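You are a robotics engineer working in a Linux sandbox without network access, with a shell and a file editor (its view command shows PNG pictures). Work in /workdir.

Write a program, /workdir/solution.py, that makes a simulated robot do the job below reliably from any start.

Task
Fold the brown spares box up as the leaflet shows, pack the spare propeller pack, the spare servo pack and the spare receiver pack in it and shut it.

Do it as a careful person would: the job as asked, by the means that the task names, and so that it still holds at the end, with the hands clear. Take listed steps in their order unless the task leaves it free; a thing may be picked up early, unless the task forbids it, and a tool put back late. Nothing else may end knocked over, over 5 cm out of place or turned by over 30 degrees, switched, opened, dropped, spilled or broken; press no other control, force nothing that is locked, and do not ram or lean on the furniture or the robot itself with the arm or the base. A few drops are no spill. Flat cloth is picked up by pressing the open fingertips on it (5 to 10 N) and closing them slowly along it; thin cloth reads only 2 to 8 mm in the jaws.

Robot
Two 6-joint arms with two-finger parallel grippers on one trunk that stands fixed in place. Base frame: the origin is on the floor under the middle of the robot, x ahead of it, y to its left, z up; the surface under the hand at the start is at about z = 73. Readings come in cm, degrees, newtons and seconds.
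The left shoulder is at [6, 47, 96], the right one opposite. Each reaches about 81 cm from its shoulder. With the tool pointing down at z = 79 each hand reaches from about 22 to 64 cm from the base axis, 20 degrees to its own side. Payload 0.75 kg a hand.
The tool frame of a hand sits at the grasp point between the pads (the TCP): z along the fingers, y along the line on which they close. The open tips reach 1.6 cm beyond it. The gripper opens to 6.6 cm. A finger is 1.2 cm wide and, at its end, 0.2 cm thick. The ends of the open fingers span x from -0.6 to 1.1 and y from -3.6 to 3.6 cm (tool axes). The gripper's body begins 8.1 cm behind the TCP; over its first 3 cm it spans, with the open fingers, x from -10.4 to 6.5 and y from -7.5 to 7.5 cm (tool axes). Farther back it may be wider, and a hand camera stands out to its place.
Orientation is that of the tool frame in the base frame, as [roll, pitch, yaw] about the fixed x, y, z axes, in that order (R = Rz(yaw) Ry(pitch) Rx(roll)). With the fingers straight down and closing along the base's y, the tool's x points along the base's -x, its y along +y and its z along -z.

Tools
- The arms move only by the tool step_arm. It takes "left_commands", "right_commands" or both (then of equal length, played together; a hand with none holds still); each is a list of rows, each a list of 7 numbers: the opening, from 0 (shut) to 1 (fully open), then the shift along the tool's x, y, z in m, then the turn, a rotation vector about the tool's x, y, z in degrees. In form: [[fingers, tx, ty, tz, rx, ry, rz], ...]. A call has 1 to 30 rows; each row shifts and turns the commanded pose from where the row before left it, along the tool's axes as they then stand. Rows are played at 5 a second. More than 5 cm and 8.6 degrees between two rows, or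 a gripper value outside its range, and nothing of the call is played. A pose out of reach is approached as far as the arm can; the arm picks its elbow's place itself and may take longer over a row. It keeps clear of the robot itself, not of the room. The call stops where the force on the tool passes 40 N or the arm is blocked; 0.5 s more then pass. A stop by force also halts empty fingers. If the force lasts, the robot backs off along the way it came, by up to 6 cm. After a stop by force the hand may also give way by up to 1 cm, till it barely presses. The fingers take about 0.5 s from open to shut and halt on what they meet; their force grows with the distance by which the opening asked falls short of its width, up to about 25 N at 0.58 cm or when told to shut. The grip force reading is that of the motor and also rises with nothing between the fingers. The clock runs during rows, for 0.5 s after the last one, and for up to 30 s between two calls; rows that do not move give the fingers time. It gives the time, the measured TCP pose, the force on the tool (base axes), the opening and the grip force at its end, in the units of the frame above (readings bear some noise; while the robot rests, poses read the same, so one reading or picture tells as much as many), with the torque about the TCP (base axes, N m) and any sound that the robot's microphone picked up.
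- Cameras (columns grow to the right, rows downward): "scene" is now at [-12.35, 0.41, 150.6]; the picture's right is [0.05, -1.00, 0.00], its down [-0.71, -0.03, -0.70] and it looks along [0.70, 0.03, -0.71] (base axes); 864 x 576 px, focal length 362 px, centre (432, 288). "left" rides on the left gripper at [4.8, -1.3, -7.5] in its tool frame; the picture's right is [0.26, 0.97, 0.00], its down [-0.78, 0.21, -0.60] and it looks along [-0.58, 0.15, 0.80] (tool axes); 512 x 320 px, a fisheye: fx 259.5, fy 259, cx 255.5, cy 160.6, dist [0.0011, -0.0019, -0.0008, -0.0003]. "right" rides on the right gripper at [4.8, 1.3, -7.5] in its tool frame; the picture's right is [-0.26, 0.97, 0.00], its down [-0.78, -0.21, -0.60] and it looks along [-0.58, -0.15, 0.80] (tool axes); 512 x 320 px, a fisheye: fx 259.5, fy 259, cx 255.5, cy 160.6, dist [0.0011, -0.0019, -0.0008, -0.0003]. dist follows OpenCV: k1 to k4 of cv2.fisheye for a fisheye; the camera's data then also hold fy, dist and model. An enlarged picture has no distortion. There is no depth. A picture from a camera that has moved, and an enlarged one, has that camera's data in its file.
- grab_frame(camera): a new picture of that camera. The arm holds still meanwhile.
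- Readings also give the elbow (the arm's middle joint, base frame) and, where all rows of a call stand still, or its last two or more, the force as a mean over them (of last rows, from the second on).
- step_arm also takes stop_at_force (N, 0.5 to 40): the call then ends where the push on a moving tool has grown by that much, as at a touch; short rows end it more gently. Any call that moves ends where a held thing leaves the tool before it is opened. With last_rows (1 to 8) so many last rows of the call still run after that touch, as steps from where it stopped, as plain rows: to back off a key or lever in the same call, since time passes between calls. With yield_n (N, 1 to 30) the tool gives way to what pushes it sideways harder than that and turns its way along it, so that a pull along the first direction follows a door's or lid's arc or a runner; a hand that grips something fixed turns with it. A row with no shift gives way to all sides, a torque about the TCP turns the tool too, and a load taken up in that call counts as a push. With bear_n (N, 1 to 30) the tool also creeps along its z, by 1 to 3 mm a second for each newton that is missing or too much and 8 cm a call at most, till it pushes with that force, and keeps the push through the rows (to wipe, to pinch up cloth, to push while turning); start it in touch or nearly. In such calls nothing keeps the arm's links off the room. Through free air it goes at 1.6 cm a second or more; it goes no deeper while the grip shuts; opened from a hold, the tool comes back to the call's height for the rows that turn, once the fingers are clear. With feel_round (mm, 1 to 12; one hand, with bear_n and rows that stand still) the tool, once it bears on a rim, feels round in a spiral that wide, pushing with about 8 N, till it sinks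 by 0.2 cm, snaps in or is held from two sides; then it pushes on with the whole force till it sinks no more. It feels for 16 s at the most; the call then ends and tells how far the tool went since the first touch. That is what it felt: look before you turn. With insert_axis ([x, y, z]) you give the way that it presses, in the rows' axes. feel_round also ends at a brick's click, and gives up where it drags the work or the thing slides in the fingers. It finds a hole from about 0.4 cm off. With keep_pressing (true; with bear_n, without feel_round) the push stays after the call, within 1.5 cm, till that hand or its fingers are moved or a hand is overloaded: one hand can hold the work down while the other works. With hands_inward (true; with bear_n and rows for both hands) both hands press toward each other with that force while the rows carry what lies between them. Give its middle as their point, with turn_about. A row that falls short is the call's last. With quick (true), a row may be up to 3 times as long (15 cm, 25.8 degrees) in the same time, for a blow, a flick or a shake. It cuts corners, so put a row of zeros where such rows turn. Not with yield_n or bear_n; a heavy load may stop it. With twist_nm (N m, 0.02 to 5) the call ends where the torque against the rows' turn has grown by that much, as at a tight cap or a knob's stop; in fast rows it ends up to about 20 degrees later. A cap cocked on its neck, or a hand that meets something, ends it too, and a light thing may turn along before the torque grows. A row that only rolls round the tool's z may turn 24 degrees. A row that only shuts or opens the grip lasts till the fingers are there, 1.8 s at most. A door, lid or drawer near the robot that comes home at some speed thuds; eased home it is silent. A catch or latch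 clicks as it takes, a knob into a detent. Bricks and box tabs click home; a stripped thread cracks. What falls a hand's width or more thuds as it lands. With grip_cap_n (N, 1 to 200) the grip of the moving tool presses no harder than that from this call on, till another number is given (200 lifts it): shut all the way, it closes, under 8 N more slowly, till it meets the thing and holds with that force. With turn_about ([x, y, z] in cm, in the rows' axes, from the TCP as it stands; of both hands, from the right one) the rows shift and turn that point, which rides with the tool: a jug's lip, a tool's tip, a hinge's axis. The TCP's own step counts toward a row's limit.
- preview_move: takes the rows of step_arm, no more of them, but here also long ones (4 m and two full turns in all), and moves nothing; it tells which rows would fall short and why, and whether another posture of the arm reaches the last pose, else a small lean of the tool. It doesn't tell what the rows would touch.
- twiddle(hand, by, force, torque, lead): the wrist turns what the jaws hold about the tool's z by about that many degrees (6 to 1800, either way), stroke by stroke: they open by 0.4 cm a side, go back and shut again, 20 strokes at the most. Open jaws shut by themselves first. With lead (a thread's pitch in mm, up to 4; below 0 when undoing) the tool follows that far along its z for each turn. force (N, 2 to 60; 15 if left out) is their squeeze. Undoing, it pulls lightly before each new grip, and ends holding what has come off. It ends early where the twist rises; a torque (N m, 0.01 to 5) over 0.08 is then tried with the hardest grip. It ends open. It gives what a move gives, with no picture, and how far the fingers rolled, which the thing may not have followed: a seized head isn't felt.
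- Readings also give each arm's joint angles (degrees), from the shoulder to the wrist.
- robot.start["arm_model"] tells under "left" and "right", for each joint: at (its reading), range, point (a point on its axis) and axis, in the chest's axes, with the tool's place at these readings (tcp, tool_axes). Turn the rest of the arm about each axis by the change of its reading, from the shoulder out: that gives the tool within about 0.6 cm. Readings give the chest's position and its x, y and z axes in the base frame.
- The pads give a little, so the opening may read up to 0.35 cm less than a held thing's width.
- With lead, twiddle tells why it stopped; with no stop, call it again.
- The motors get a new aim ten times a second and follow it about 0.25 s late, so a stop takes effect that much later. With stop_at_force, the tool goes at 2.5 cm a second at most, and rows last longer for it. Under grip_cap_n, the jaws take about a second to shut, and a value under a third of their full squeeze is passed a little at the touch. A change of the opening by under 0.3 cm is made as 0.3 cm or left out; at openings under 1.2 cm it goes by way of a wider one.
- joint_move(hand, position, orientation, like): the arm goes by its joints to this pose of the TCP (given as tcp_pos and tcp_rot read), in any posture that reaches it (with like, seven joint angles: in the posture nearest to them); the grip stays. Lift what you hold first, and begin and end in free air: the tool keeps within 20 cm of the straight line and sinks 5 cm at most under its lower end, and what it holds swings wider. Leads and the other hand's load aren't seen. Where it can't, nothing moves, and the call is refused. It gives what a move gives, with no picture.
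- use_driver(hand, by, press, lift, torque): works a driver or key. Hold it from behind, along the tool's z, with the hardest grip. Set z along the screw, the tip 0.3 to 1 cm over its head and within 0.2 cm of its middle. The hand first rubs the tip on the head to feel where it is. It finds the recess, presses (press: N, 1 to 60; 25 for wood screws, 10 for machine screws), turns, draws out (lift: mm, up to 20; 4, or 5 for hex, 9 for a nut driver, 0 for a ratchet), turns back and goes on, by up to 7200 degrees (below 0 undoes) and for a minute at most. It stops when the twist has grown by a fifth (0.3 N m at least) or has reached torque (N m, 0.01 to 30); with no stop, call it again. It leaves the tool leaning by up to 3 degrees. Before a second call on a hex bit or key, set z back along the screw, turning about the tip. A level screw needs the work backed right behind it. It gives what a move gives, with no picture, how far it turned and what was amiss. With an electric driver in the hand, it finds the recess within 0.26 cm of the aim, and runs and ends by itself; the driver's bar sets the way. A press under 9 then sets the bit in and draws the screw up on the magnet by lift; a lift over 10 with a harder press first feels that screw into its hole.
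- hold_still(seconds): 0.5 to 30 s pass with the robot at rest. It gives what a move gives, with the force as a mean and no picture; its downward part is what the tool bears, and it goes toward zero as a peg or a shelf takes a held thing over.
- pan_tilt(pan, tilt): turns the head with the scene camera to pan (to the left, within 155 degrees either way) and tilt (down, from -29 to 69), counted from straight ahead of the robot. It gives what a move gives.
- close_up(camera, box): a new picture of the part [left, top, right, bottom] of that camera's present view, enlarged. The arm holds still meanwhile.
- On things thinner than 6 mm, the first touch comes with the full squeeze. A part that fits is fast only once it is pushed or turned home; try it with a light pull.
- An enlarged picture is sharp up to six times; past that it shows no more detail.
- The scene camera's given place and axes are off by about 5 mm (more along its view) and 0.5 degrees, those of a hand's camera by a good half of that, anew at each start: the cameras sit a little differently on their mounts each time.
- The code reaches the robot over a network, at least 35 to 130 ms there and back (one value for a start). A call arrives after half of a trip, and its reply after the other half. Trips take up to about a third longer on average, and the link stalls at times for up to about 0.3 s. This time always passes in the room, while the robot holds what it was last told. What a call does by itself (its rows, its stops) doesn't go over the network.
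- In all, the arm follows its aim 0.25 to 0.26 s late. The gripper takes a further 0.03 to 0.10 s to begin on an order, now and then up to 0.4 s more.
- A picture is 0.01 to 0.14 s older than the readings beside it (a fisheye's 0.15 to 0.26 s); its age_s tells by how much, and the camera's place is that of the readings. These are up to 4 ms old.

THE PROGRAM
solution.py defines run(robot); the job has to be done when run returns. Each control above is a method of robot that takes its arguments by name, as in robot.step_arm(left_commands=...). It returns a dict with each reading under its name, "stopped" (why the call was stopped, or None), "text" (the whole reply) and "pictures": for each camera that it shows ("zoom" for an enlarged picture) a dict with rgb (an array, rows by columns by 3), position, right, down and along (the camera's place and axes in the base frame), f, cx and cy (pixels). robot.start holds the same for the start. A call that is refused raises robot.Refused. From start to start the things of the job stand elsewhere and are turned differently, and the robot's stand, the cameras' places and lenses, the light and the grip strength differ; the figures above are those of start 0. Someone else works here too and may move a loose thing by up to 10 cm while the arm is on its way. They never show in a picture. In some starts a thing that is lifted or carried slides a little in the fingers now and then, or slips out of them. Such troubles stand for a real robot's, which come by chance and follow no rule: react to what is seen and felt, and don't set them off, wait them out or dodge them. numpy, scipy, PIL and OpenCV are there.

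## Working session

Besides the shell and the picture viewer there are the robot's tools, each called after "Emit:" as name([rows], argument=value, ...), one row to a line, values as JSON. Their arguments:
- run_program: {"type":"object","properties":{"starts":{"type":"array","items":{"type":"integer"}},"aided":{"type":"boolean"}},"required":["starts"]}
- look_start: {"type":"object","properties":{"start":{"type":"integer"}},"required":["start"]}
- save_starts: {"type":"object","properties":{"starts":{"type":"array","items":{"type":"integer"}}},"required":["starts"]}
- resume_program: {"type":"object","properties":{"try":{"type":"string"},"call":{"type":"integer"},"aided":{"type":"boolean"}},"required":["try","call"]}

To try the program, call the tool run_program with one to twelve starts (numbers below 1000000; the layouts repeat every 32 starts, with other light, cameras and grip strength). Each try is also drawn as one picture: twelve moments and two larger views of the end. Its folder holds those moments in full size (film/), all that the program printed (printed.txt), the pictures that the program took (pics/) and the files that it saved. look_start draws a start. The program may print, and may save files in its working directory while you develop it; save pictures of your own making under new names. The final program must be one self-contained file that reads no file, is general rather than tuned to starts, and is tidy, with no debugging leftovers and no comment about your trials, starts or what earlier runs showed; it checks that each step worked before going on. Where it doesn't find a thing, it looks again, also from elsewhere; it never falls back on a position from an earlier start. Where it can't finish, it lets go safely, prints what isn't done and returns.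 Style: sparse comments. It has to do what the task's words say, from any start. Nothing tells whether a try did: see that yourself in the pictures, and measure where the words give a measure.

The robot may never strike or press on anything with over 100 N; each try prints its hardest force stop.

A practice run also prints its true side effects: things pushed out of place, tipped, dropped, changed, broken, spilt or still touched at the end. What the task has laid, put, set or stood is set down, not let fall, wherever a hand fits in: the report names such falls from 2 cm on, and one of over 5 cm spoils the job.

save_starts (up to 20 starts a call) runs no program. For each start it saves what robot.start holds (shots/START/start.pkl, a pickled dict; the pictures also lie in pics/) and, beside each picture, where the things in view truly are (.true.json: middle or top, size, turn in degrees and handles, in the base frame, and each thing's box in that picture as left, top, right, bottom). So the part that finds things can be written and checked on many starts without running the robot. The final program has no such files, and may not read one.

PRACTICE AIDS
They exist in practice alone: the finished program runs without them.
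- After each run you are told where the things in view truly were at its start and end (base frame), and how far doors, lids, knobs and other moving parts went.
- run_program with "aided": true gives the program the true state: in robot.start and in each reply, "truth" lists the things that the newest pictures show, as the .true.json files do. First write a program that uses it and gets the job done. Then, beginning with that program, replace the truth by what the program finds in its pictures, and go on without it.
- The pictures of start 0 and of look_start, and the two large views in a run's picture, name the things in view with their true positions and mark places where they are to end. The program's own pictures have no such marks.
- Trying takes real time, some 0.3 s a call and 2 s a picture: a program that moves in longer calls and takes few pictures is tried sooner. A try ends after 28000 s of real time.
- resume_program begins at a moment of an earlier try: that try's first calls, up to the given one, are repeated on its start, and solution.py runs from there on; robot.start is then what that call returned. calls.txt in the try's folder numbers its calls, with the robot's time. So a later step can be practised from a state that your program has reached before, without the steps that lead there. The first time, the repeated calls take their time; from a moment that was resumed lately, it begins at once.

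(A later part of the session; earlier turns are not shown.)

Emit:
run_program(starts=[216,214,219,207,252,224,227,242,244,255,233,237])

```text
start 216: the program ran to its end; ended at 881 s after 480 calls; force stops 0; side effects: none; picture: runs/115_start216/film.png
truly, at the start (base frame, cm): brown spares box middle [43.5, -2.0, 73.1], turned 179.0 degrees; spare propeller pack middle [38.3, -45.8, 73.9], turned 17.0 degrees; brown spares box inside top [43.5, -2.2, 73.3], turned 179.0 degrees; spare servo pack middle [65.1, 17.8, 74.0], turned 20.0 degrees; spare receiver pack middle [51.2, 23.7, 74.0], turned -116.0 degrees; brown spares box inner wall middle [43.7, 14.8, 73.1], turned to 0.0 degrees (shut 90.0, open 0.0); brown spares box wall top middle [43.7, 12.2, 73.1], turned to -0.0 degrees (shut 90.0, open 0.0); brown spares box front wall middle [43.6, 9.5, 73.1], turned to -0.0 degrees (shut 90.0, open 0.0); brown spares box right front ear middle [32.6, 9.8, 73.1], turned to -0.0 degrees (shut 90.0, open 0.0); brown spares box left front ear middle [54.6, 9.6, 73.1], turned to -0.0 degrees (shut 90.0, open 0.0); brown spares box right side middle [32.5, -1.9, 73.1], turned to 0.0 degrees (shut 90.0, open 0.0); brown spares box right lid wing middle [33.2, -24.8, 73.1], turned to 0.0 degrees (shut 90.0, open 0.0); brown spares box lid middle [43.2, -24.6, 73.1], turned to 0.0 degrees (shut 90.0, open 0.0); brown spares box right back ear middle [32.4, -13.4, 73.1], turned to 0.0 degrees (shut 90.0, open 0.0); brown spares box back wall middle [43.3, -13.6, 73.1], turned to -0.0 degrees (shut 90.0, open 0.0); brown spares box left side middle [54.5, -2.2, 73.1], turned to 0.0 degrees (shut 90.0, open 0.0)
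truly, at the end (base frame, cm): brown spares box middle [37.0, 4.1, 73.1], turned 173.0 degrees; brown spares box inside top [37.0, 3.9, 73.3], turned 173.0 degrees; brown spares box wall top middle [38.1, 12.9, 77.9], turned to 85.1 degrees (shut 90.0, open 0.0); brown spares box front wall middle [38.2, 13.2, 75.5], turned to 89.4 degrees (shut 90.0, open 0.0); brown spares box inner wall middle [38.1, 12.5, 75.6], turned to 94.0 degrees (shut 90.0, open 0.0); brown spares box lid flap middle [38.0, 12.0, 75.3], turned to 85.0 degrees (shut 90.0, open 0.0); brown spares box right side middle [28.5, 5.1, 75.5], turned to 90.3 degrees (shut 90.0, open 0.0)
truly, parts that move: brown spares box inner wall turns from 90 (shut) to 0 (open) degrees: 0 at the start, 0 to 110.8 on the way, 94 at the end; brown spares box wall top turns from 90 (shut) to 0 (open) degrees: -0 at the start, -0 to 90.2 on the way, 85.1 at the end; brown spares box front wall turns from 90 (shut) to 0 (open) degrees: -0 at the start, -0 to 90.6 on the way, 89.4 at the end; brown spares box right front ear turns from 90 (shut) to 0 (open) degrees: -0 at the start, -35.8 to 159.6 on the way, 89.6 at the end; brown spares box left front ear turns from 90 (shut) to 0 (open) degrees: -0 at the start, -31.8 to 159.4 on the way, 89.6 at the end; brown spares box right side turns from 90 (shut) to 0 (open) degrees: 0 at the start, 0 to 148.8 on the way, 90.3 at the end; brown spares box right lid wing turns from 90 (shut) to 0 (open) degrees: 0 at the start, -0.1 to 153.9 on the way, 92 at the end; brown spares box lid turns from 90 (shut) to 0 (open) degrees: 0 at the start, -7 to 94.7 on the way, 94.7 at the end
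The box is folded, packed and shut.

start 214: the program ran to its end; ended at 638 s after 395 calls; force stops 4, the hardest at 42 N; side effects: none; picture: runs/115_start214/film.png
truly, at the start (base frame, cm): brown spares box middle [48.0, 0.5, 73.1], turned -173.0 degrees; spare propeller pack middle [38.5, -38.8, 73.9], turned 112.0 degrees; brown spares box inside top [48.1, 0.3, 73.3], turned -173.0 degrees; spare servo pack middle [33.7, 28.1, 74.0], turned 169.0 degrees; spare receiver pack middle [66.0, 23.9, 74.0], turned 19.0 degrees; brown spares box right front ear middle [35.7, 10.8, 73.1], turned to -0.0 degrees (shut 90.0, open 0.0); brown spares box inner wall middle [46.0, 17.2, 73.1], turned to 0.0 degrees (shut 90.0, open 0.0); brown spares box wall top middle [46.3, 14.6, 73.1], turned to -0.0 degrees (shut 90.0, open 0.0); brown spares box right back ear middle [38.5, -12.2, 73.1], turned to 0.0 degrees (shut 90.0, open 0.0); brown spares box front wall middle [46.6, 11.9, 73.1], turned to -0.0 degrees (shut 90.0, open 0.0); brown spares box right side middle [37.1, -0.9, 73.1], turned to 0.0 degrees (shut 90.0, open 0.0); brown spares box right lid wing middle [40.9, -23.4, 73.1], turned to 0.0 degrees (shut 90.0, open 0.0); brown spares box back wall middle [49.4, -11.0, 73.1], turned to -0.0 degrees (shut 90.0, open 0.0); brown spares box lid middle [50.8, -21.9, 73.1], turned to 0.0 degrees (shut 90.0, open 0.0); brown spares box left front ear middle [57.5, 13.5, 73.1], turned to -0.0 degrees (shut 90.0, open 0.0); brown spares box lid flap middle [52.1, -32.4, 73.1], turned to 0.0 degrees (shut 90.0, open 0.0)
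truly, at the end (base frame, cm): brown spares box middle [38.5, 2.4, 73.1], turned 180.0 degrees; spare propeller pack middle [38.8, -42.2, 73.9], turned 180.0 degrees; brown spares box inside top [38.5, 2.2, 73.3], turned 180.0 degrees; spare servo pack middle [33.6, 31.0, 74.0], turned -180.0 degrees; spare receiver pack middle [66.0, 23.9, 74.0], turned 19.0 degrees; brown spares box lid flap middle [38.3, -30.7, 73.2], turned to 0.5 degrees (shut 90.0, open 0.0); brown spares box right lid wing middle [28.3, -20.4, 73.2], turned to 0.4 degrees (shut 90.0, open 0.0); brown spares box inner wall middle [38.6, 13.4, 78.6], turned to 33.3 degrees (shut 90.0, open 0.0); brown spares box lid middle [38.4, -20.2, 73.1], turned to -0.0 degrees (shut 90.0, open 0.0); brown spares box wall top middle [38.6, 15.0, 76.6], turned to 58.7 degrees (shut 90.0, open 0.0); brown spares box right front ear middle [32.7, 11.1, 75.6], turned to 91.6 degrees (shut 90.0, open 0.0); brown spares box front wall middle [38.6, 13.3, 74.7], turned to 41.0 degrees (shut 90.0, open 0.0); brown spares box right back ear middle [28.7, -8.8, 75.5], turned to -22.8 degrees (shut 90.0, open 0.0); brown spares box left lid wing middle [48.4, -20.5, 73.2], turned to 0.5 degrees (shut 90.0, open 0.0)
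truly, parts that move: brown spares box right front ear turns from 90 (shut) to 0 (open) degrees: -0 at the start, -49.1 to 159.7 on the way, 91.6 at the end; brown spares box inner wall turns from 90 (shut) to 0 (open) degrees: 0 at the start, -0.4 to 109.3 on the way, 33.3 at the end; brown spares box wall top turns from 90 (shut) to 0 (open) degrees: -0 at the start, -0 to 109.3 on the way, 58.7 at the end; brown spares box right back ear turns from 90 (shut) to 0 (open) degrees: 0 at the start, -49.1 to 0.2 on the way, -22.8 at the end; brown spares box front wall turns from 90 (shut) to 0 (open) degrees: -0 at the start, -0 to 90.6 on the way, 41 at the end; brown spares box right side turns from 90 (shut) to 0 (open) degrees: 0 at the start, 0 to 152.4 on the way, 88.5 at the end; brown spares box right lid wing turns from 90 (shut) to 0 (open) degrees: 0 at the start, 0 to 0.5 on the way, 0.4 at the end; brown spares box back wall turns from 90 (shut) to 0 (open) degrees: -0 at the start, -0.2 to 4.6 on the way, 0 at the end
fold the top and the inner wall over, till the tabs click: the inner wall springs out
fold the top and the inner wall over, till the tabs click: stopped in row 8 (left hand): the force on the tool passed its limit at 42 N (the readings are from after the stop); the commanded pose is now the measured one
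fold the top and the inner wall over, till the tabs click: stopped in row 8 (left hand): the force on the tool passed its limit at 42 N (the readings are from after the stop); the commanded pose is now the measured one
fold the top and the inner wall over, till the tabs click: stopped in row 9 (left hand): the force on the tool passed its limit at 40 N (the readings are from after the stop); the commanded pose is now the measured one
fold the top and the inner wall over, till the tabs click: stopped in row 9 (left hand): the force on the tool passed its limit at 40 N (the readings are from after the stop); the commanded pose is now the measured one
Not done: fold the top and the inner wall over, till the tabs click; fold in the right back ear; fold in the left back ear; fold up the back wall; fold in the right wing; fold in the left wing; fold the flap; pack the propeller pack; pack the servo pack; pack the receiver pack; shut the lid

start 219: the program ran to its end; ended at 900 s after 481 calls; force stops 0; side effects: none; picture: runs/115_start219/film.png
truly, at the start (base frame, cm): brown spares box middle [42.5, 8.6, 73.1], turned 148.0 degrees; spare propeller pack middle [60.5, -24.8, 73.9], turned 85.0 degrees; brown spares box inside top [42.4, 8.5, 73.3], turned 148.0 degrees; spare servo pack middle [43.7, 35.4, 74.0], turned 141.0 degrees; spare receiver pack middle [58.3, 31.4, 74.0], turned -86.0 degrees; brown spares box right front ear middle [39.3, 24.4, 73.1], turned to 0.0 degrees (shut 90.0, open 0.0); brown spares box right side middle [33.1, 14.4, 73.1], turned to 0.0 degrees (shut 90.0, open 0.0); brown spares box lid middle [30.6, -10.6, 73.1], turned to -0.0 degrees (shut 90.0, open 0.0); brown spares box back wall middle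 [36.4, -1.2, 73.1], turned to -0.0 degrees (shut 90.0, open 0.0); brown spares box left lid wing middle [39.0, -16.1, 73.1], turned to 0.0 degrees (shut 90.0, open 0.0); brown spares box front wall middle [48.5, 18.4, 73.1], turned to -0.0 degrees (shut 90.0, open 0.0); brown spares box left back ear middle [45.8, -6.9, 73.1], turned to 0.0 degrees (shut 90.0, open 0.0); brown spares box right lid wing middle [21.9, -5.6, 73.1], turned to 0.0 degrees (shut 90.0, open 0.0); brown spares box wall top middle [49.9, 20.7, 73.1], turned to -0.0 degrees (shut 90.0, open 0.0); brown spares box lid flap middle [25.0, -19.5, 73.1], turned to 0.0 degrees (shut 90.0, open 0.0); brown spares box inner wall middle [51.3, 22.9, 73.1], turned to -0.0 degrees (shut 90.0, open 0.0)
truly, at the end (base frame, cm): brown spares box middle [37.1, 3.9, 73.1], turned 174.0 degrees; brown spares box inside top [37.1, 3.8, 73.3], turned 174.0 degrees; brown spares box wall top middle [38.0, 12.7, 77.9], turned to 83.7 degrees (shut 90.0, open 0.0); brown spares box front wall middle [38.0, 13.1, 75.5], turned to 89.4 degrees (shut 90.0, open 0.0); brown spares box inner wall middle [38.0, 12.4, 75.6], turned to 95.4 degrees (shut 90.0, open 0.0); brown spares box lid flap middle [37.9, 11.9, 75.4], turned to 85.4 degrees (shut 90.0, open 0.0)
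truly, parts that move: brown spares box right front ear turns from 90 (shut) to 0 (open) degrees: 0 at the start, -39.4 to 158.7 on the way, 89.6 at the end; brown spares box right side turns from 90 (shut) to 0 (open) degrees: 0 at the start, 0 to 149.9 on the way, 90.6 at the end; brown spares box lid turns from 90 (shut) to 0 (open) degrees: -0 at the start, -7.3 to 94.3 on the way, 94.3 at the end; brown spares box back wall turns from 90 (shut) to 0 (open) degrees: -0 at the start, -0.1 to 90.5 on the way, 87.4 at the end; brown spares box left lid wing turns from 90 (shut) to 0 (open) degrees: 0 at the start, 0 to 154.2 on the way, 92.2 at the end; brown spares box front wall turns from 90 (shut) to 0 (open) degrees: -0 at the start, -0.1 to 90.6 on the way, 89.4 at the end; brown spares box left back ear turns from 90 (shut) to 0 (open) degrees: 0 at the start, -38.4 to 158.2 on the way, 89.4 at the end; brown spares box right lid wing turns from 90 (shut) to 0 (open) degrees: 0 at the start, -0.5 to 154.5 on the way, 92.4 at the end
The box is folded, packed and shut.

start 207: the program ran to its end; ended at 920 s after 491 calls; force stops 0; side effects: none; picture: runs/115_start207/film.png
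truly, at the start (base frame, cm): brown spares box middle [41.1, 14.0, 73.1], turned -172.0 degrees; spare propeller pack middle [50.9, -26.5, 73.9], turned -162.0 degrees; brown spares box inside top [41.2, 13.8, 73.3], turned -172.0 degrees; spare servo pack middle [56.9, 33.7, 74.0], turned 95.0 degrees; spare receiver pack middle [44.8, 43.8, 74.0], turned 141.0 degrees; brown spares box inner wall middle [38.8, 30.7, 73.1], turned to 0.0 degrees (shut 90.0, open 0.0); brown spares box right lid wing middle [34.3, -10.0, 73.1], turned to 0.0 degrees (shut 90.0, open 0.0); brown spares box right back ear middle [31.8, 1.1, 73.1], turned to 0.0 degrees (shut 90.0, open 0.0); brown spares box wall top middle [39.2, 28.0, 73.1], turned to -0.0 degrees (shut 90.0, open 0.0); brown spares box lid middle [44.2, -8.4, 73.1], turned to 0.0 degrees (shut 90.0, open 0.0); brown spares box back wall middle [42.7, 2.5, 73.1], turned to -0.0 degrees (shut 90.0, open 0.0); brown spares box front wall middle [39.6, 25.4, 73.1], turned to -0.0 degrees (shut 90.0, open 0.0); brown spares box left front ear middle [50.4, 27.1, 73.1], turned to -0.0 degrees (shut 90.0, open 0.0); brown spares box right side middle [30.2, 12.4, 73.1], turned to 0.0 degrees (shut 90.0, open 0.0); brown spares box lid flap middle [45.7, -18.8, 73.1], turned to 0.0 degrees (shut 90.0, open 0.0); brown spares box right front ear middle [28.6, 24.1, 73.1], turned to -0.0 degrees (shut 90.0, open 0.0)
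truly, at the end (base frame, cm): brown spares box middle [37.1, 4.1, 73.1], turned 173.0 degrees; brown spares box inside top [37.1, 3.9, 73.3], turned 173.0 degrees; brown spares box wall top middle [38.2, 12.9, 77.9], turned to 86.5 degrees (shut 90.0, open 0.0); brown spares box front wall middle [38.2, 13.2, 75.5], turned to 89.4 degrees (shut 90.0, open 0.0); brown spares box inner wall middle [38.1, 12.5, 75.6], turned to 92.7 degrees (shut 90.0, open 0.0); brown spares box lid flap middle [38.1, 12.1, 75.5], turned to 85.6 degrees (shut 90.0, open 0.0)
truly, parts that move: brown spares box inner wall turns from 90 (shut) to 0 (open) degrees: 0 at the start, 0 to 110.6 on the way, 92.7 at the end; brown spares box right lid wing turns from 90 (shut) to 0 (open) degrees: 0 at the start, 0 to 152 on the way, 91 at the end; brown spares box right back ear turns from 90 (shut) to 0 (open) degrees: 0 at the start, -49 to 159.9 on the way, 90.6 at the end; brown spares box wall top turns from 90 (shut) to 0 (open) degrees: -0 at the start, -0 to 93.8 on the way, 86.5 at the end; brown spares box lid turns from 90 (shut) to 0 (open) degrees: 0 at the start, -6.2 to 94.1 on the way, 94.1 at the end; brown spares box back wall turns from 90 (shut) to 0 (open) degrees: -0 at the start, -0 to 90.6 on the way, 87.5 at the end; brown spares box front wall turns from 90 (shut) to 0 (open) degrees: -0 at the start, -0 to 90.6 on the way, 89.4 at the end; brown spares box left front ear turns from 90 (shut) to 0 (open) degrees: -0 at the start, -42.2 to 159.6 on the way, 89.6 at the end
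pack the servo pack: the servo pack has slipped
The box is folded, packed and shut.

start 252: the program ran to its end; ended at 912 s after 501 calls; force stops 0; side effects: none; picture: runs/115_start252/film.png
truly, at the start (base frame, cm): brown spares box middle [43.6, -8.4, 73.1], turned 4.0 degrees; spare propeller pack middle [41.6, -42.0, 73.9], turned 112.0 degrees; brown spares box inside top [43.5, -8.3, 73.3], turned 4.0 degrees; spare servo pack middle [43.3, 33.5, 74.0], turned -15.0 degrees; spare receiver pack middle [29.5, 31.4, 74.0], turned 178.0 degrees; brown spares box left front ear middle [33.5, -21.0, 73.1], turned to -0.0 degrees (shut 90.0, open 0.0); brown spares box left lid wing middle [31.8, 13.6, 73.1], turned to 0.0 degrees (shut 90.0, open 0.0); brown spares box left side middle [32.6, -9.3, 73.1], turned to 0.0 degrees (shut 90.0, open 0.0); brown spares box lid middle [41.8, 14.0, 73.1], turned to 0.0 degrees (shut 90.0, open 0.0); brown spares box lid flap middle [41.0, 24.5, 73.1], turned to 0.0 degrees (shut 90.0, open 0.0); brown spares box front wall middle [44.4, -19.9, 73.1], turned to -0.0 degrees (shut 90.0, open 0.0); brown spares box left back ear middle [31.7, 2.2, 73.1], turned to 0.0 degrees (shut 90.0, open 0.0); brown spares box wall top middle [44.7, -22.6, 73.1], turned to -0.0 degrees (shut 90.0, open 0.0); brown spares box inner wall middle [44.9, -25.3, 73.1], turned to 0.0 degrees (shut 90.0, open 0.0); brown spares box back wall middle [42.7, 3.1, 73.1], turned to -0.0 degrees (shut 90.0, open 0.0); brown spares box right lid wing middle [51.8, 15.1, 73.1], turned to 0.0 degrees (shut 90.0, open 0.0)
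truly, at the end (base frame, cm): brown spares box middle [36.8, -4.6, 73.1], turned 7.0 degrees; spare propeller pack middle [37.0, -8.6, 74.2], turned -173.0 degrees; brown spares box inside top [36.8, -4.5, 73.3], turned 7.0 degrees; brown spares box wall top middle [37.9, -13.4, 77.9], turned to 85.9 degrees (shut 90.0, open 0.0); brown spares box front wall middle [38.0, -13.8, 75.5], turned to 89.4 degrees (shut 90.0, open 0.0); brown spares box inner wall middle [37.9, -13.1, 75.6], turned to 93.2 degrees (shut 90.0, open 0.0); brown spares box lid flap middle [37.8, -12.6, 75.4], turned to 85.3 degrees (shut 90.0, open 0.0); brown spares box left side middle [28.2, -5.8, 75.5], turned to 90.2 degrees (shut 90.0, open 0.0)
truly, parts that move: brown spares box left front ear turns from 90 (shut) to 0 (open) degrees: -0 at the start, -39.6 to 159.5 on the way, 89.6 at the end; brown spares box left lid wing turns from 90 (shut) to 0 (open) degrees: 0 at the start, -0.1 to 154.6 on the way, 92.5 at the end; brown spares box left side turns from 90 (shut) to 0 (open) degrees: 0 at the start, 0 to 150 on the way, 90.2 at the end; brown spares box lid turns from 90 (shut) to 0 (open) degrees: 0 at the start, -7.3 to 94.4 on the way, 94.4 at the end; brown spares box lid flap turns from 90 (shut) to 0 (open) degrees: 0 at the start, -62 to 109.9 on the way, 85.3 at the end; brown spares box front wall turns from 90 (shut) to 0 (open) degrees: -0 at the start, -0 to 90.6 on the way, 89.4 at the end; brown spares box left back ear turns from 90 (shut) to 0 (open) degrees: 0 at the start, -39.6 to 159.8 on the way, 89.4 at the end; brown spares box wall top turns from 90 (shut) to 0 (open) degrees: -0 at the start, -0 to 89.6 on the way, 85.9 at the end
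The box is folded, packed and shut.

start 224: the program ran to its end; ended at 942 s after 496 calls; force stops 0; side effects: none; picture: runs/115_start224/film.png
truly, at the start (base frame, cm): brown spares box middle [49.1, 5.0, 73.1], turned 174.0 degrees; spare propeller pack middle [37.2, -32.2, 73.9], turned 152.0 degrees; brown spares box inside top [49.1, 4.9, 73.3], turned 174.0 degrees; spare servo pack middle [36.1, 38.9, 74.0], turned -114.0 degrees; spare receiver pack middle [63.3, 33.6, 74.0], turned 33.0 degrees; brown spares box right back ear middle [37.0, -5.2, 73.1], turned to 0.0 degrees (shut 90.0, open 0.0); brown spares box right side middle [38.1, 6.2, 73.1], turned to 0.0 degrees (shut 90.0, open 0.0); brown spares box right lid wing middle [36.7, -16.7, 73.1], turned to 0.0 degrees (shut 90.0, open 0.0); brown spares box back wall middle [47.9, -6.4, 73.1], turned to -0.0 degrees (shut 90.0, open 0.0); brown spares box right front ear middle [39.4, 17.8, 73.1], turned to -0.0 degrees (shut 90.0, open 0.0); brown spares box lid middle [46.8, -17.4, 73.1], turned to 0.0 degrees (shut 90.0, open 0.0); brown spares box inner wall middle [50.8, 21.8, 73.1], turned to 0.0 degrees (shut 90.0, open 0.0); brown spares box wall top middle [50.6, 19.2, 73.1], turned to -0.0 degrees (shut 90.0, open 0.0); brown spares box front wall middle [50.3, 16.5, 73.1], turned to -0.0 degrees (shut 90.0, open 0.0); brown spares box left back ear middle [58.8, -7.5, 73.1], turned to 0.0 degrees (shut 90.0, open 0.0); brown spares box lid flap middle [45.7, -27.9, 73.1], turned to 0.0 degrees (shut 90.0, open 0.0)
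truly, at the end (base frame, cm): brown spares box middle [37.1, 4.0, 73.1], turned 172.0 degrees; brown spares box inside top [37.1, 3.8, 73.3], turned 172.0 degrees; brown spares box wall top middle [38.3, 12.8, 77.9], turned to 83.6 degrees (shut 90.0, open 0.0); brown spares box front wall middle [38.4, 13.1, 75.5], turned to 89.4 degrees (shut 90.0, open 0.0); brown spares box inner wall middle [38.3, 12.4, 75.6], turned to 95.5 degrees (shut 90.0, open 0.0); brown spares box lid flap middle [38.2, 11.9, 75.4], turned to 85.4 degrees (shut 90.0, open 0.0)
truly, parts that move: brown spares box right back ear turns from 90 (shut) to 0 (open) degrees: 0 at the start, -42.4 to 159.8 on the way, 89.4 at the end; brown spares box right side turns from 90 (shut) to 0 (open) degrees: 0 at the start, 0 to 150.7 on the way, 90.5 at the end; brown spares box right lid wing turns from 90 (shut) to 0 (open) degrees: 0 at the start, 0 to 154.1 on the way, 92 at the end; brown spares box back wall turns from 90 (shut) to 0 (open) degrees: -0 at the start, -0.2 to 90.6 on the way, 87.4 at the end; brown spares box right front ear turns from 90 (shut) to 0 (open) degrees: -0 at the start, -42.5 to 160.2 on the way, 89.6 at the end; brown spares box lid turns from 90 (shut) to 0 (open) degrees: 0 at the start, -7.2 to 94.3 on the way, 94.3 at the end; brown spares box inner wall turns from 90 (shut) to 0 (open) degrees: 0 at the start, -0.1 to 110.1 on the way, 95.5 at the end; brown spares box wall top turns from 90 (shut) to 0 (open) degrees: -0 at the start, -0.1 to 89.6 on the way, 83.6 at the end
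The box is folded, packed and shut.

start 227: the program ran to its end; ended at 943 s after 512 calls; force stops 0; side effects: none; picture: runs/115_start227/film.png
truly, at the start (base frame, cm): brown spares box middle [45.8, -3.4, 73.1], turned 170.0 degrees; spare propeller pack middle [37.9, -44.9, 73.9], turned -85.0 degrees; brown spares box inside top [45.8, -3.6, 73.3], turned 170.0 degrees; spare servo pack middle [35.3, 30.6, 74.0], turned -88.0 degrees; spare receiver pack middle [63.0, 29.0, 74.0], turned -71.0 degrees; brown spares box right front ear middle [37.1, 10.1, 73.1], turned to -0.0 degrees (shut 90.0, open 0.0); brown spares box inner wall middle [48.9, 13.2, 73.1], turned to 0.0 degrees (shut 90.0, open 0.0); brown spares box wall top middle [48.4, 10.6, 73.1], turned to -0.0 degrees (shut 90.0, open 0.0); brown spares box front wall middle [47.9, 7.9, 73.1], turned to -0.0 degrees (shut 90.0, open 0.0); brown spares box right back ear middle [33.0, -12.7, 73.1], turned to 0.0 degrees (shut 90.0, open 0.0); brown spares box right lid wing middle [31.9, -24.1, 73.1], turned to 0.0 degrees (shut 90.0, open 0.0); brown spares box back wall middle [43.8, -14.7, 73.1], turned to -0.0 degrees (shut 90.0, open 0.0); brown spares box lid middle [41.8, -25.6, 73.1], turned to 0.0 degrees (shut 90.0, open 0.0); brown spares box right side middle [35.0, -1.4, 73.1], turned to 0.0 degrees (shut 90.0, open 0.0); brown spares box left lid wing middle [51.6, -27.7, 73.1], turned to 0.0 degrees (shut 90.0, open 0.0); brown spares box lid flap middle [39.9, -35.9, 73.1], turned to 0.0 degrees (shut 90.0, open 0.0)
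truly, at the end (base frame, cm): brown spares box middle [36.9, 3.7, 73.1], turned 172.0 degrees; brown spares box inside top [36.9, 3.5, 73.3], turned 172.0 degrees; brown spares box wall top middle [38.1, 12.5, 77.9], turned to 84.7 degrees (shut 90.0, open 0.0); brown spares box front wall middle [38.2, 12.8, 75.5], turned to 89.4 degrees (shut 90.0, open 0.0); brown spares box inner wall middle [38.1, 12.1, 75.6], turned to 94.4 degrees (shut 90.0, open 0.0); brown spares box lid flap middle [38.0, 11.6, 75.4], turned to 85.3 degrees (shut 90.0, open 0.0)
truly, parts that move: brown spares box right front ear turns from 90 (shut) to 0 (open) degrees: -0 at the start, -35.9 to 159.3 on the way, 89.6 at the end; brown spares box inner wall turns from 90 (shut) to 0 (open) degrees: 0 at the start, 0 to 111.3 on the way, 94.4 at the end; brown spares box wall top turns from 90 (shut) to 0 (open) degrees: -0 at the start, -0 to 89.9 on the way, 84.7 at the end; brown spares box front wall turns from 90 (shut) to 0 (open) degrees: -0 at the start, -0.1 to 90.6 on the way, 89.4 at the end; brown spares box right back ear turns from 90 (shut) to 0 (open) degrees: 0 at the start, -35.8 to 159.9 on the way, 89.4 at the end; brown spares box right lid wing turns from 90 (shut) to 0 (open) degrees: 0 at the start, -0.1 to 155 on the way, 92.8 at the end; brown spares box back wall turns from 90 (shut) to 0 (open) degrees: -0 at the start, -0.1 to 90.6 on the way, 87.4 at the end; brown spares box lid turns from 90 (shut) to 0 (open) degrees: 0 at the start, -7.2 to 94.3 on the way, 94.3 at the end
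The box is folded, packed and shut.

start 242: the program ran to its end; ended at 879 s after 472 calls; force stops 0; side effects: none; picture: runs/115_start242/film.png
truly, at the start (base frame, cm): brown spares box middle [43.0, 0.4, 73.1], turned 148.0 degrees; spare propeller pack middle [47.9, -39.8, 73.9], turned 47.0 degrees; brown spares box inside top [42.9, 0.2, 73.3], turned 148.0 degrees; spare servo pack middle [36.1, 31.6, 74.0], turned -169.0 degrees; spare receiver pack middle [61.5, 33.8, 74.0], turned 5.0 degrees; brown spares box right front ear middle [39.8, 16.2, 73.1], turned to -0.0 degrees (shut 90.0, open 0.0); brown spares box right side middle [33.6, 6.2, 73.1], turned to 0.0 degrees (shut 90.0, open 0.0); brown spares box right back ear middle [27.6, -3.6, 73.1], turned to 0.0 degrees (shut 90.0, open 0.0); brown spares box right lid wing middle [22.4, -13.7, 73.1], turned to 0.0 degrees (shut 90.0, open 0.0); brown spares box back wall middle [36.9, -9.4, 73.1], turned to -0.0 degrees (shut 90.0, open 0.0); brown spares box lid middle [31.1, -18.8, 73.1], turned to 0.0 degrees (shut 90.0, open 0.0); brown spares box front wall middle [49.1, 10.2, 73.1], turned to -0.0 degrees (shut 90.0, open 0.0); brown spares box wall top middle [50.5, 12.5, 73.1], turned to -0.0 degrees (shut 90.0, open 0.0); brown spares box inner wall middle [51.9, 14.7, 73.1], turned to 0.0 degrees (shut 90.0, open 0.0); brown spares box left back ear middle [46.3, -15.2, 73.1], turned to 0.0 degrees (shut 90.0, open 0.0); brown spares box left lid wing middle [39.5, -24.3, 73.1], turned to 0.0 degrees (shut 90.0, open 0.0)
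truly, at the end (base frame, cm): brown spares box middle [37.4, 4.5, 73.1], turned 173.0 degrees; brown spares box inside top [37.4, 4.3, 73.3], turned 173.0 degrees; brown spares box right front ear middle [32.8, 13.9, 75.5], turned to 89.6 degrees (shut 90.0, open 0.0); brown spares box wall top middle [38.5, 13.2, 77.9], turned to 84.7 degrees (shut 90.0, open 0.0); brown spares box front wall middle [38.5, 13.6, 75.5], turned to 89.4 degrees (shut 90.0, open 0.0); brown spares box inner wall middle [38.5, 12.9, 75.6], turned to 94.6 degrees (shut 90.0, open 0.0); brown spares box lid flap middle [38.4, 12.4, 75.4], turned to 85.1 degrees (shut 90.0, open 0.0)
truly, parts that move: brown spares box right front ear turns from 90 (shut) to 0 (open) degrees: -0 at the start, -37.4 to 159.5 on the way, 89.6 at the end; brown spares box right side turns from 90 (shut) to 0 (open) degrees: 0 at the start, 0 to 149.4 on the way, 90.1 at the end; brown spares box right back ear turns from 90 (shut) to 0 (open) degrees: 0 at the start, -37.3 to 159.3 on the way, 89.4 at the end; brown spares box right lid wing turns from 90 (shut) to 0 (open) degrees: 0 at the start, -0.1 to 154.7 on the way, 92.3 at the end; brown spares box back wall turns from 90 (shut) to 0 (open) degrees: -0 at the start, -0.7 to 90.6 on the way, 87.4 at the end; brown spares box lid turns from 90 (shut) to 0 (open) degrees: 0 at the start, -7.3 to 94.4 on the way, 94.4 at the end; brown spares box front wall turns from 90 (shut) to 0 (open) degrees: -0 at the start, -0 to 90.6 on the way, 89.4 at the end; brown spares box wall top turns from 90 (shut) to 0 (open) degrees: -0 at the start, -0 to 90.1 on the way, 84.7 at the end
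The box is folded, packed and shut.

start 244: the program ran to its end; ended at 972 s after 512 calls; force stops 0; side effects: none; picture: runs/115_start244/film.png
truly, at the start (base frame, cm): brown spares box middle [44.9, 5.1, 73.1], turned 166.0 degrees; spare propeller pack middle [50.8, -37.9, 73.9], turned -56.0 degrees; brown spares box inside top [44.9, 4.9, 73.3], turned 166.0 degrees; spare servo pack middle [36.5, 27.6, 74.0], turned 153.0 degrees; spare receiver pack middle [64.6, 22.2, 74.0], turned 151.0 degrees; brown spares box lid middle [39.5, -16.8, 73.1], turned to 0.0 degrees (shut 90.0, open 0.0); brown spares box back wall middle [42.2, -6.1, 73.1], turned to -0.0 degrees (shut 90.0, open 0.0); brown spares box right lid wing middle [29.7, -14.7, 73.1], turned to 0.0 degrees (shut 90.0, open 0.0); brown spares box left lid wing middle [49.2, -19.5, 73.1], turned to 0.0 degrees (shut 90.0, open 0.0); brown spares box right back ear middle [31.5, -3.4, 73.1], turned to 0.0 degrees (shut 90.0, open 0.0); brown spares box lid flap middle [37.0, -27.0, 73.1], turned to 0.0 degrees (shut 90.0, open 0.0); brown spares box inner wall middle [49.0, 21.4, 73.1], turned to 0.0 degrees (shut 90.0, open 0.0); brown spares box left back ear middle [52.8, -8.7, 73.1], turned to 0.0 degrees (shut 90.0, open 0.0); brown spares box wall top middle [48.4, 18.9, 73.1], turned to -0.0 degrees (shut 90.0, open 0.0); brown spares box right front ear middle [37.1, 19.1, 73.1], turned to -0.0 degrees (shut 90.0, open 0.0); brown spares box front wall middle [47.7, 16.2, 73.1], turned to -0.0 degrees (shut 90.0, open 0.0)
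truly, at the end (base frame, cm): brown spares box middle [36.8, 4.1, 73.1], turned 173.0 degrees; brown spares box inside top [36.7, 3.9, 73.3], turned 173.0 degrees; brown spares box wall top middle [37.9, 12.9, 77.9], turned to 85.3 degrees (shut 90.0, open 0.0); brown spares box front wall middle [37.9, 13.2, 75.5], turned to 89.4 degrees (shut 90.0, open 0.0); brown spares box inner wall middle [37.8, 12.5, 75.6], turned to 93.8 degrees (shut 90.0, open 0.0); brown spares box lid flap middle [37.8, 12.0, 75.3], turned to 85.2 degrees (shut 90.0, open 0.0)
truly, parts that move: brown spares box lid turns from 90 (shut) to 0 (open) degrees: 0 at the start, -7.3 to 94.5 on the way, 94.5 at the end; brown spares box back wall turns from 90 (shut) to 0 (open) degrees: -0 at the start, -0.2 to 90.6 on the way, 87.5 at the end; brown spares box right lid wing turns from 90 (shut) to 0 (open) degrees: 0 at the start, -0.1 to 153.9 on the way, 92 at the end; brown spares box left lid wing turns from 90 (shut) to 0 (open) degrees: 0 at the start, 0 to 155 on the way, 92.7 at the end; brown spares box right back ear turns from 90 (shut) to 0 (open) degrees: 0 at the start, -33.9 to 159.4 on the way, 89.4 at the end; brown spares box lid flap turns from 90 (shut) to 0 (open) degrees: 0 at the start, -62.5 to 110.1 on the way, 85.2 at the end; brown spares box inner wall turns from 90 (shut) to 0 (open) degrees: 0 at the start, 0 to 110.9 on the way, 93.8 at the end; brown spares box left back ear turns from 90 (shut) to 0 (open) degrees: 0 at the start, -44.7 to 158.7 on the way, 89.4 at the end
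The box is folded, packed and shut.

start 255: the program ran to its end; ended at 921 s after 486 calls; force stops 0; side effects: none; picture: runs/115_start255/film.png
truly, at the start (base frame, cm): brown spares box middle [40.4, 5.1, 73.1], turned -175.0 degrees; spare propeller pack middle [53.9, -38.2, 73.9], turned 55.0 degrees; brown spares box inside top [40.4, 5.0, 73.3], turned -175.0 degrees; spare servo pack middle [54.7, 29.3, 74.0], turned 151.0 degrees; spare receiver pack middle [64.6, 27.6, 74.0], turned 158.0 degrees; brown spares box wall top middle [39.1, 19.3, 73.1], turned to -0.0 degrees (shut 90.0, open 0.0); brown spares box front wall middle [39.3, 16.6, 73.1], turned to -0.0 degrees (shut 90.0, open 0.0); brown spares box inner wall middle [38.9, 21.9, 73.1], turned to 0.0 degrees (shut 90.0, open 0.0); brown spares box right front ear middle [28.4, 15.9, 73.1], turned to -0.0 degrees (shut 90.0, open 0.0); brown spares box left front ear middle [50.3, 17.8, 73.1], turned to -0.0 degrees (shut 90.0, open 0.0); brown spares box right side middle [29.4, 4.2, 73.1], turned to 0.0 degrees (shut 90.0, open 0.0); brown spares box right back ear middle [30.4, -7.3, 73.1], turned to 0.0 degrees (shut 90.0, open 0.0); brown spares box right lid wing middle [32.4, -18.5, 73.1], turned to 0.0 degrees (shut 90.0, open 0.0); brown spares box left side middle [51.3, 6.1, 73.1], turned to 0.0 degrees (shut 90.0, open 0.0); brown spares box back wall middle [41.4, -6.3, 73.1], turned to -0.0 degrees (shut 90.0, open 0.0); brown spares box lid middle [42.3, -17.3, 73.1], turned to 0.0 degrees (shut 90.0, open 0.0)
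truly, at the end (base frame, cm): brown spares box middle [37.0, 4.2, 73.1], turned 174.0 degrees; brown spares box inside top [37.0, 4.0, 73.3], turned 174.0 degrees; brown spares box wall top middle [38.0, 13.0, 77.9], turned to 86.6 degrees (shut 90.0, open 0.0); brown spares box front wall middle [38.0, 13.3, 75.5], turned to 89.4 degrees (shut 90.0, open 0.0); brown spares box inner wall middle [38.0, 12.6, 75.6], turned to 92.5 degrees (shut 90.0, open 0.0); brown spares box lid flap middle [37.9, 12.2, 75.5], turned to 85.6 degrees (shut 90.0, open 0.0)
truly, parts that move: brown spares box wall top turns from 90 (shut) to 0 (open) degrees: -0 at the start, -0 to 95.2 on the way, 86.6 at the end; brown spares box front wall turns from 90 (shut) to 0 (open) degrees: -0 at the start, -0 to 90.6 on the way, 89.4 at the end; brown spares box inner wall turns from 90 (shut) to 0 (open) degrees: 0 at the start, 0 to 104.9 on the way, 92.5 at the end; brown spares box right front ear turns from 90 (shut) to 0 (open) degrees: -0 at the start, -39.5 to 160.1 on the way, 89.6 at the end; brown spares box left front ear turns from 90 (shut) to 0 (open) degrees: -0 at the start, -42.6 to 159.9 on the way, 89.6 at the end; brown spares box right side turns from 90 (shut) to 0 (open) degrees: 0 at the start, 0 to 149.9 on the way, 91 at the end; brown spares box right back ear turns from 90 (shut) to 0 (open) degrees: 0 at the start, -39.5 to 158.9 on the way, 89.5 at the end; brown spares box right lid wing turns from 90 (shut) to 0 (open) degrees: 0 at the start, 0 to 152.5 on the way, 91.3 at the end
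The box is folded, packed and shut.

start 233: the program ran to its end; ended at 925 s after 512 calls; force stops 0; side effects: none; picture: runs/115_start233/film.png
truly, at the start (base frame, cm): brown spares box middle [40.5, 2.8, 73.1], turned -161.0 degrees; spare propeller pack middle [35.0, -36.8, 73.9], turned -148.0 degrees; brown spares box inside top [40.6, 2.6, 73.3], turned -161.0 degrees; spare servo pack middle [35.5, 31.8, 74.0], turned -163.0 degrees; spare receiver pack middle [44.6, 28.6, 74.0], turned -12.0 degrees; brown spares box right back ear middle [34.0, -11.7, 73.1], turned to 0.0 degrees (shut 90.0, open 0.0); brown spares box right side middle [30.1, -0.9, 73.1], turned to 0.0 degrees (shut 90.0, open 0.0); brown spares box back wall middle [44.4, -8.1, 73.1], turned to -0.0 degrees (shut 90.0, open 0.0); brown spares box right lid wing middle [38.7, -22.1, 73.1], turned to 0.0 degrees (shut 90.0, open 0.0); brown spares box wall top middle [35.8, 16.2, 73.1], turned to -0.0 degrees (shut 90.0, open 0.0); brown spares box inner wall middle [34.9, 18.7, 73.1], turned to 0.0 degrees (shut 90.0, open 0.0); brown spares box front wall middle [36.7, 13.7, 73.1], turned to -0.0 degrees (shut 90.0, open 0.0); brown spares box right front ear middle [26.2, 10.2, 73.1], turned to -0.0 degrees (shut 90.0, open 0.0); brown spares box lid middle [48.1, -18.4, 73.1], turned to 0.0 degrees (shut 90.0, open 0.0); brown spares box left front ear middle [47.0, 17.5, 73.1], turned to -0.0 degrees (shut 90.0, open 0.0); brown spares box left back ear middle [54.7, -4.4, 73.1], turned to 0.0 degrees (shut 90.0, open 0.0)
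truly, at the end (base frame, cm): brown spares box middle [37.3, 3.9, 73.1], turned 173.0 degrees; brown spares box inside top [37.2, 3.7, 73.3], turned 173.0 degrees; brown spares box right front ear middle [32.6, 13.3, 75.5], turned to 89.6 degrees (shut 90.0, open 0.0); brown spares box wall top middle [38.3, 12.7, 77.9], turned to 85.8 degrees (shut 90.0, open 0.0); brown spares box front wall middle [38.3, 13.0, 75.5], turned to 89.4 degrees (shut 90.0, open 0.0); brown spares box inner wall middle [38.3, 12.3, 75.6], turned to 93.3 degrees (shut 90.0, open 0.0); brown spares box lid flap middle [38.2, 11.8, 75.4], turned to 85.5 degrees (shut 90.0, open 0.0)
truly, parts that move: brown spares box right back ear turns from 90 (shut) to 0 (open) degrees: 0 at the start, -35.4 to 159.4 on the way, 89.4 at the end; brown spares box right side turns from 90 (shut) to 0 (open) degrees: 0 at the start, 0 to 148.8 on the way, 90.2 at the end; brown spares box back wall turns from 90 (shut) to 0 (open) degrees: -0 at the start, -0.3 to 90.6 on the way, 87.4 at the end; brown spares box right lid wing turns from 90 (shut) to 0 (open) degrees: 0 at the start, 0 to 156.2 on the way, 93.1 at the end; brown spares box wall top turns from 90 (shut) to 0 (open) degrees: -0 at the start, -0 to 89.5 on the way, 85.8 at the end; brown spares box inner wall turns from 90 (shut) to 0 (open) degrees: 0 at the start, 0 to 109.2 on the way, 93.3 at the end; brown spares box front wall turns from 90 (shut) to 0 (open) degrees: -0 at the start, -0 to 90.6 on the way, 89.4 at the end; brown spares box right front ear turns from 90 (shut) to 0 (open) degrees: -0 at the start, -35.4 to 159.6 on the way, 89.6 at the end
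The box is folded, packed and shut.

start 237: the program ran to its end; ended at 851 s after 542 calls; force stops 0; side effects: none; picture: runs/115_start237/film.png
truly, at the start (base frame, cm): brown spares box middle [46.0, 5.9, 73.1], turned 173.0 degrees; spare propeller pack middle [40.7, -37.5, 73.9], turned -62.0 degrees; brown spares box inside top [46.0, 5.7, 73.3], turned 173.0 degrees; spare servo pack middle [37.5, 33.3, 74.0], turned -78.0 degrees; spare receiver pack middle [55.9, 35.5, 74.0], turned 129.0 degrees; brown spares box right back ear middle [33.7, -4.2, 73.1], turned to 0.0 degrees (shut 90.0, open 0.0); brown spares box right lid wing middle [33.4, -15.7, 73.1], turned to 0.0 degrees (shut 90.0, open 0.0); brown spares box back wall middle [44.7, -5.6, 73.1], turned to -0.0 degrees (shut 90.0, open 0.0); brown spares box inner wall middle [47.9, 22.6, 73.1], turned to 0.0 degrees (shut 90.0, open 0.0); brown spares box lid middle [43.4, -16.5, 73.1], turned to 0.0 degrees (shut 90.0, open 0.0); brown spares box right side middle [35.0, 7.1, 73.1], turned to 0.0 degrees (shut 90.0, open 0.0); brown spares box wall top middle [47.6, 20.0, 73.1], turned to -0.0 degrees (shut 90.0, open 0.0); brown spares box right front ear middle [36.4, 18.8, 73.1], turned to -0.0 degrees (shut 90.0, open 0.0); brown spares box front wall middle [47.3, 17.3, 73.1], turned to -0.0 degrees (shut 90.0, open 0.0); brown spares box lid flap middle [42.2, -27.0, 73.1], turned to 0.0 degrees (shut 90.0, open 0.0); brown spares box left back ear middle [55.6, -6.8, 73.1], turned to 0.0 degrees (shut 90.0, open 0.0)
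truly, at the end (base frame, cm): brown spares box middle [37.2, 3.2, 73.1], turned 172.0 degrees; spare propeller pack middle [35.3, -1.1, 74.2], turned 172.0 degrees; brown spares box inside top [37.2, 3.1, 73.3], turned 172.0 degrees; spare servo pack middle [37.5, 33.3, 74.0], turned -78.0 degrees; spare receiver pack middle [55.9, 35.5, 74.0], turned 129.0 degrees; brown spares box lid flap middle [33.2, -24.2, 87.1], turned to 52.4 degrees (shut 90.0, open 0.0); brown spares box right lid wing middle [26.3, -15.0, 82.1], turned to 91.8 degrees (shut 90.0, open 0.0); brown spares box lid middle [34.2, -16.9, 80.4], turned to 1.4 degrees (shut 90.0, open 0.0); brown spares box left lid wing middle [42.4, -17.4, 82.1], turned to 92.6 degrees (shut 90.0, open 0.0); brown spares box wall top middle [38.5, 12.0, 77.9], turned to 85.0 degrees (shut 90.0, open 0.0); brown spares box front wall middle [38.5, 12.3, 75.5], turned to 89.4 degrees (shut 90.0, open 0.0); brown spares box inner wall middle [38.4, 11.6, 75.6], turned to 94.1 degrees (shut 90.0, open 0.0)
truly, parts that move: brown spares box right back ear turns from 90 (shut) to 0 (open) degrees: 0 at the start, -34.8 to 158.7 on the way, 90.7 at the end; brown spares box right lid wing turns from 90 (shut) to 0 (open) degrees: 0 at the start, -0.1 to 153.3 on the way, 91.8 at the end; brown spares box back wall turns from 90 (shut) to 0 (open) degrees: -0 at the start, -0.5 to 33.1 on the way, 31.9 at the end; brown spares box inner wall turns from 90 (shut) to 0 (open) degrees: 0 at the start, 0 to 105.3 on the way, 94.1 at the end; brown spares box lid turns from 90 (shut) to 0 (open) degrees: 0 at the start, -6.6 to 14.6 on the way, 1.4 at the end; brown spares box right side turns from 90 (shut) to 0 (open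) degrees: 0 at the start, 0 to 148.7 on the way, 89.8 at the end; brown spares box wall top turns from 90 (shut) to 0 (open) degrees: -0 at the start, -0 to 93 on the way, 85 at the end; brown spares box right front ear turns from 90 (shut) to 0 (open) degrees: -0 at the start, -34.9 to 159.8 on the way, 89.6 at the end
pack the propeller pack: the propeller pack is not to be seen
pack the propeller pack: the propeller pack is not to be seen
pack the propeller pack: the propeller pack is not to be seen
pack the propeller pack: the propeller pack is not to be seen
pack the propeller pack: the propeller pack is not to be seen
Not done: pack the propeller pack; pack the servo pack; pack the receiver pack; shut the lid
```

```bash
cd /workdir && cat src/d_see.py | sed -n '/^class Pack/,/^class Table/p' && ls runs/115_start237/pics | tail -30
```

```text
class Pack:
    def __init__(self, name, size, channel, limits=(-62, 62)):
        self.name, self.size, self.channel, self.limits, self.pose = name, np.array(size), channel, limits, None

    def axes(self, pose=None):
        x, y, yaw = self.pose if pose is None else pose
        return np.array([x, y, TABLE]), rz(np.radians(yaw))

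    def corners(self, pose=None):
        c, R = self.axes(pose)
        return c + (block((-.5, .5), (-.5, .5), (0, 1)) * self.size) @ R.T

    def colour(self, view):
        r, g, b = cv2.GaussianBlur(view.rgb, (0, 0), .6).transpose(2, 0, 1)
        return (.7 * r - np.maximum(g, b), .85 * g - np.maximum(r, b), .75 * b - np.maximum(r, .75 * g))[self.channel]

    def offset_in(self, view):
        """How far along the tool's x its middle lies from the fingers that hold it, going by its far end."""
        h, top = view.hand, block(np.arange(-self.size[0] - 1, 2, .1), (-1.2, -.6, 0, .6, 1.2), [.6 - self.size[2]])
        colour = view.sample(self.colour(view), view.project(h.at + top @ h.facing.T))
        seen = colour > max(12, np.percentile(colour, 95) / 2)
        return top[seen, 0].min() + self.size[0] / 2 if seen.any() else 0

    def find(self, view):
        """Fits the pack, or only its top as it shows over a wall, to each patch of its colour."""
        mask = (self.colour(view) > 12) & (view.hidden == 0)
        _, labels, stats, middles = cv2.connectedComponentsWithStats(cv2.dilate(mask.astype(np.uint8), np.ones((5, 5))))
        turns = np.arange(24) * np.pi / 12
        ways, best = np.array([np.cos(turns), np.sin(turns)]), (.25, None)
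        for k, part in itertools.product(np.argsort(-stats[1:, 4])[:8] + 1, (slice(None), slice(1, None, 2))):
            centre = view.ground(middles[k], TABLE + .75 * self.size[2])
            if centre is None or not (15 < centre[0] < 80 and self.limits[0] < centre[1] < self.limits[1]):
                continue
            scale = view.f[0] / np.linalg.norm(centre - view.p)
            pixels = np.argwhere(mask & (labels == k))[:, ::-1]
            if not .3 < len(pixels) / scale ** 2 / np.sort(self.size)[1:].prod() < 2:
                continue
            support = (pixels @ ways).max(0)

            def misfit(x, yaw):
                gaps = ((view.project(self.corners(x + [*centre[:2], yaw])[part]) @ ways).max(0) - support) / scale
                return gaps - np.clip(gaps.mean(), -.25, .15)
            for yaw in sorted(range(0, 180, 15), key=lambda yaw: np.abs(misfit(NONE, yaw)).sum())[:3]:
                x = solve(lambda x: misfit(x, yaw) / .3, NONE, np.array([3, 3, 30.]), 6)
                best = min(best, (np.abs(misfit(x, yaw)).mean(), x + [*centre[:2], yaw]), key=lambda fit: fit[0])
        if best[1] is not None:
            self.pose = best[1]
        return best[1] is not None


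class Table:
572_zoom.json
572_zoom.png
573_zoom.json
573_zoom.png
574_zoom.json
574_zoom.png
576_left.json
576_left.png
577_zoom.json
577_zoom.png
579_left.json
579_left.png
580_zoom.json
580_zoom.png
582_left.json
582_left.png
583_zoom.json
583_zoom.png
586_right.json
586_right.png
587_zoom.json
587_zoom.png
589_right.json
589_right.png
590_zoom.json
590_zoom.png
592_right.json
592_right.png
593_zoom.json
593_zoom.png
```

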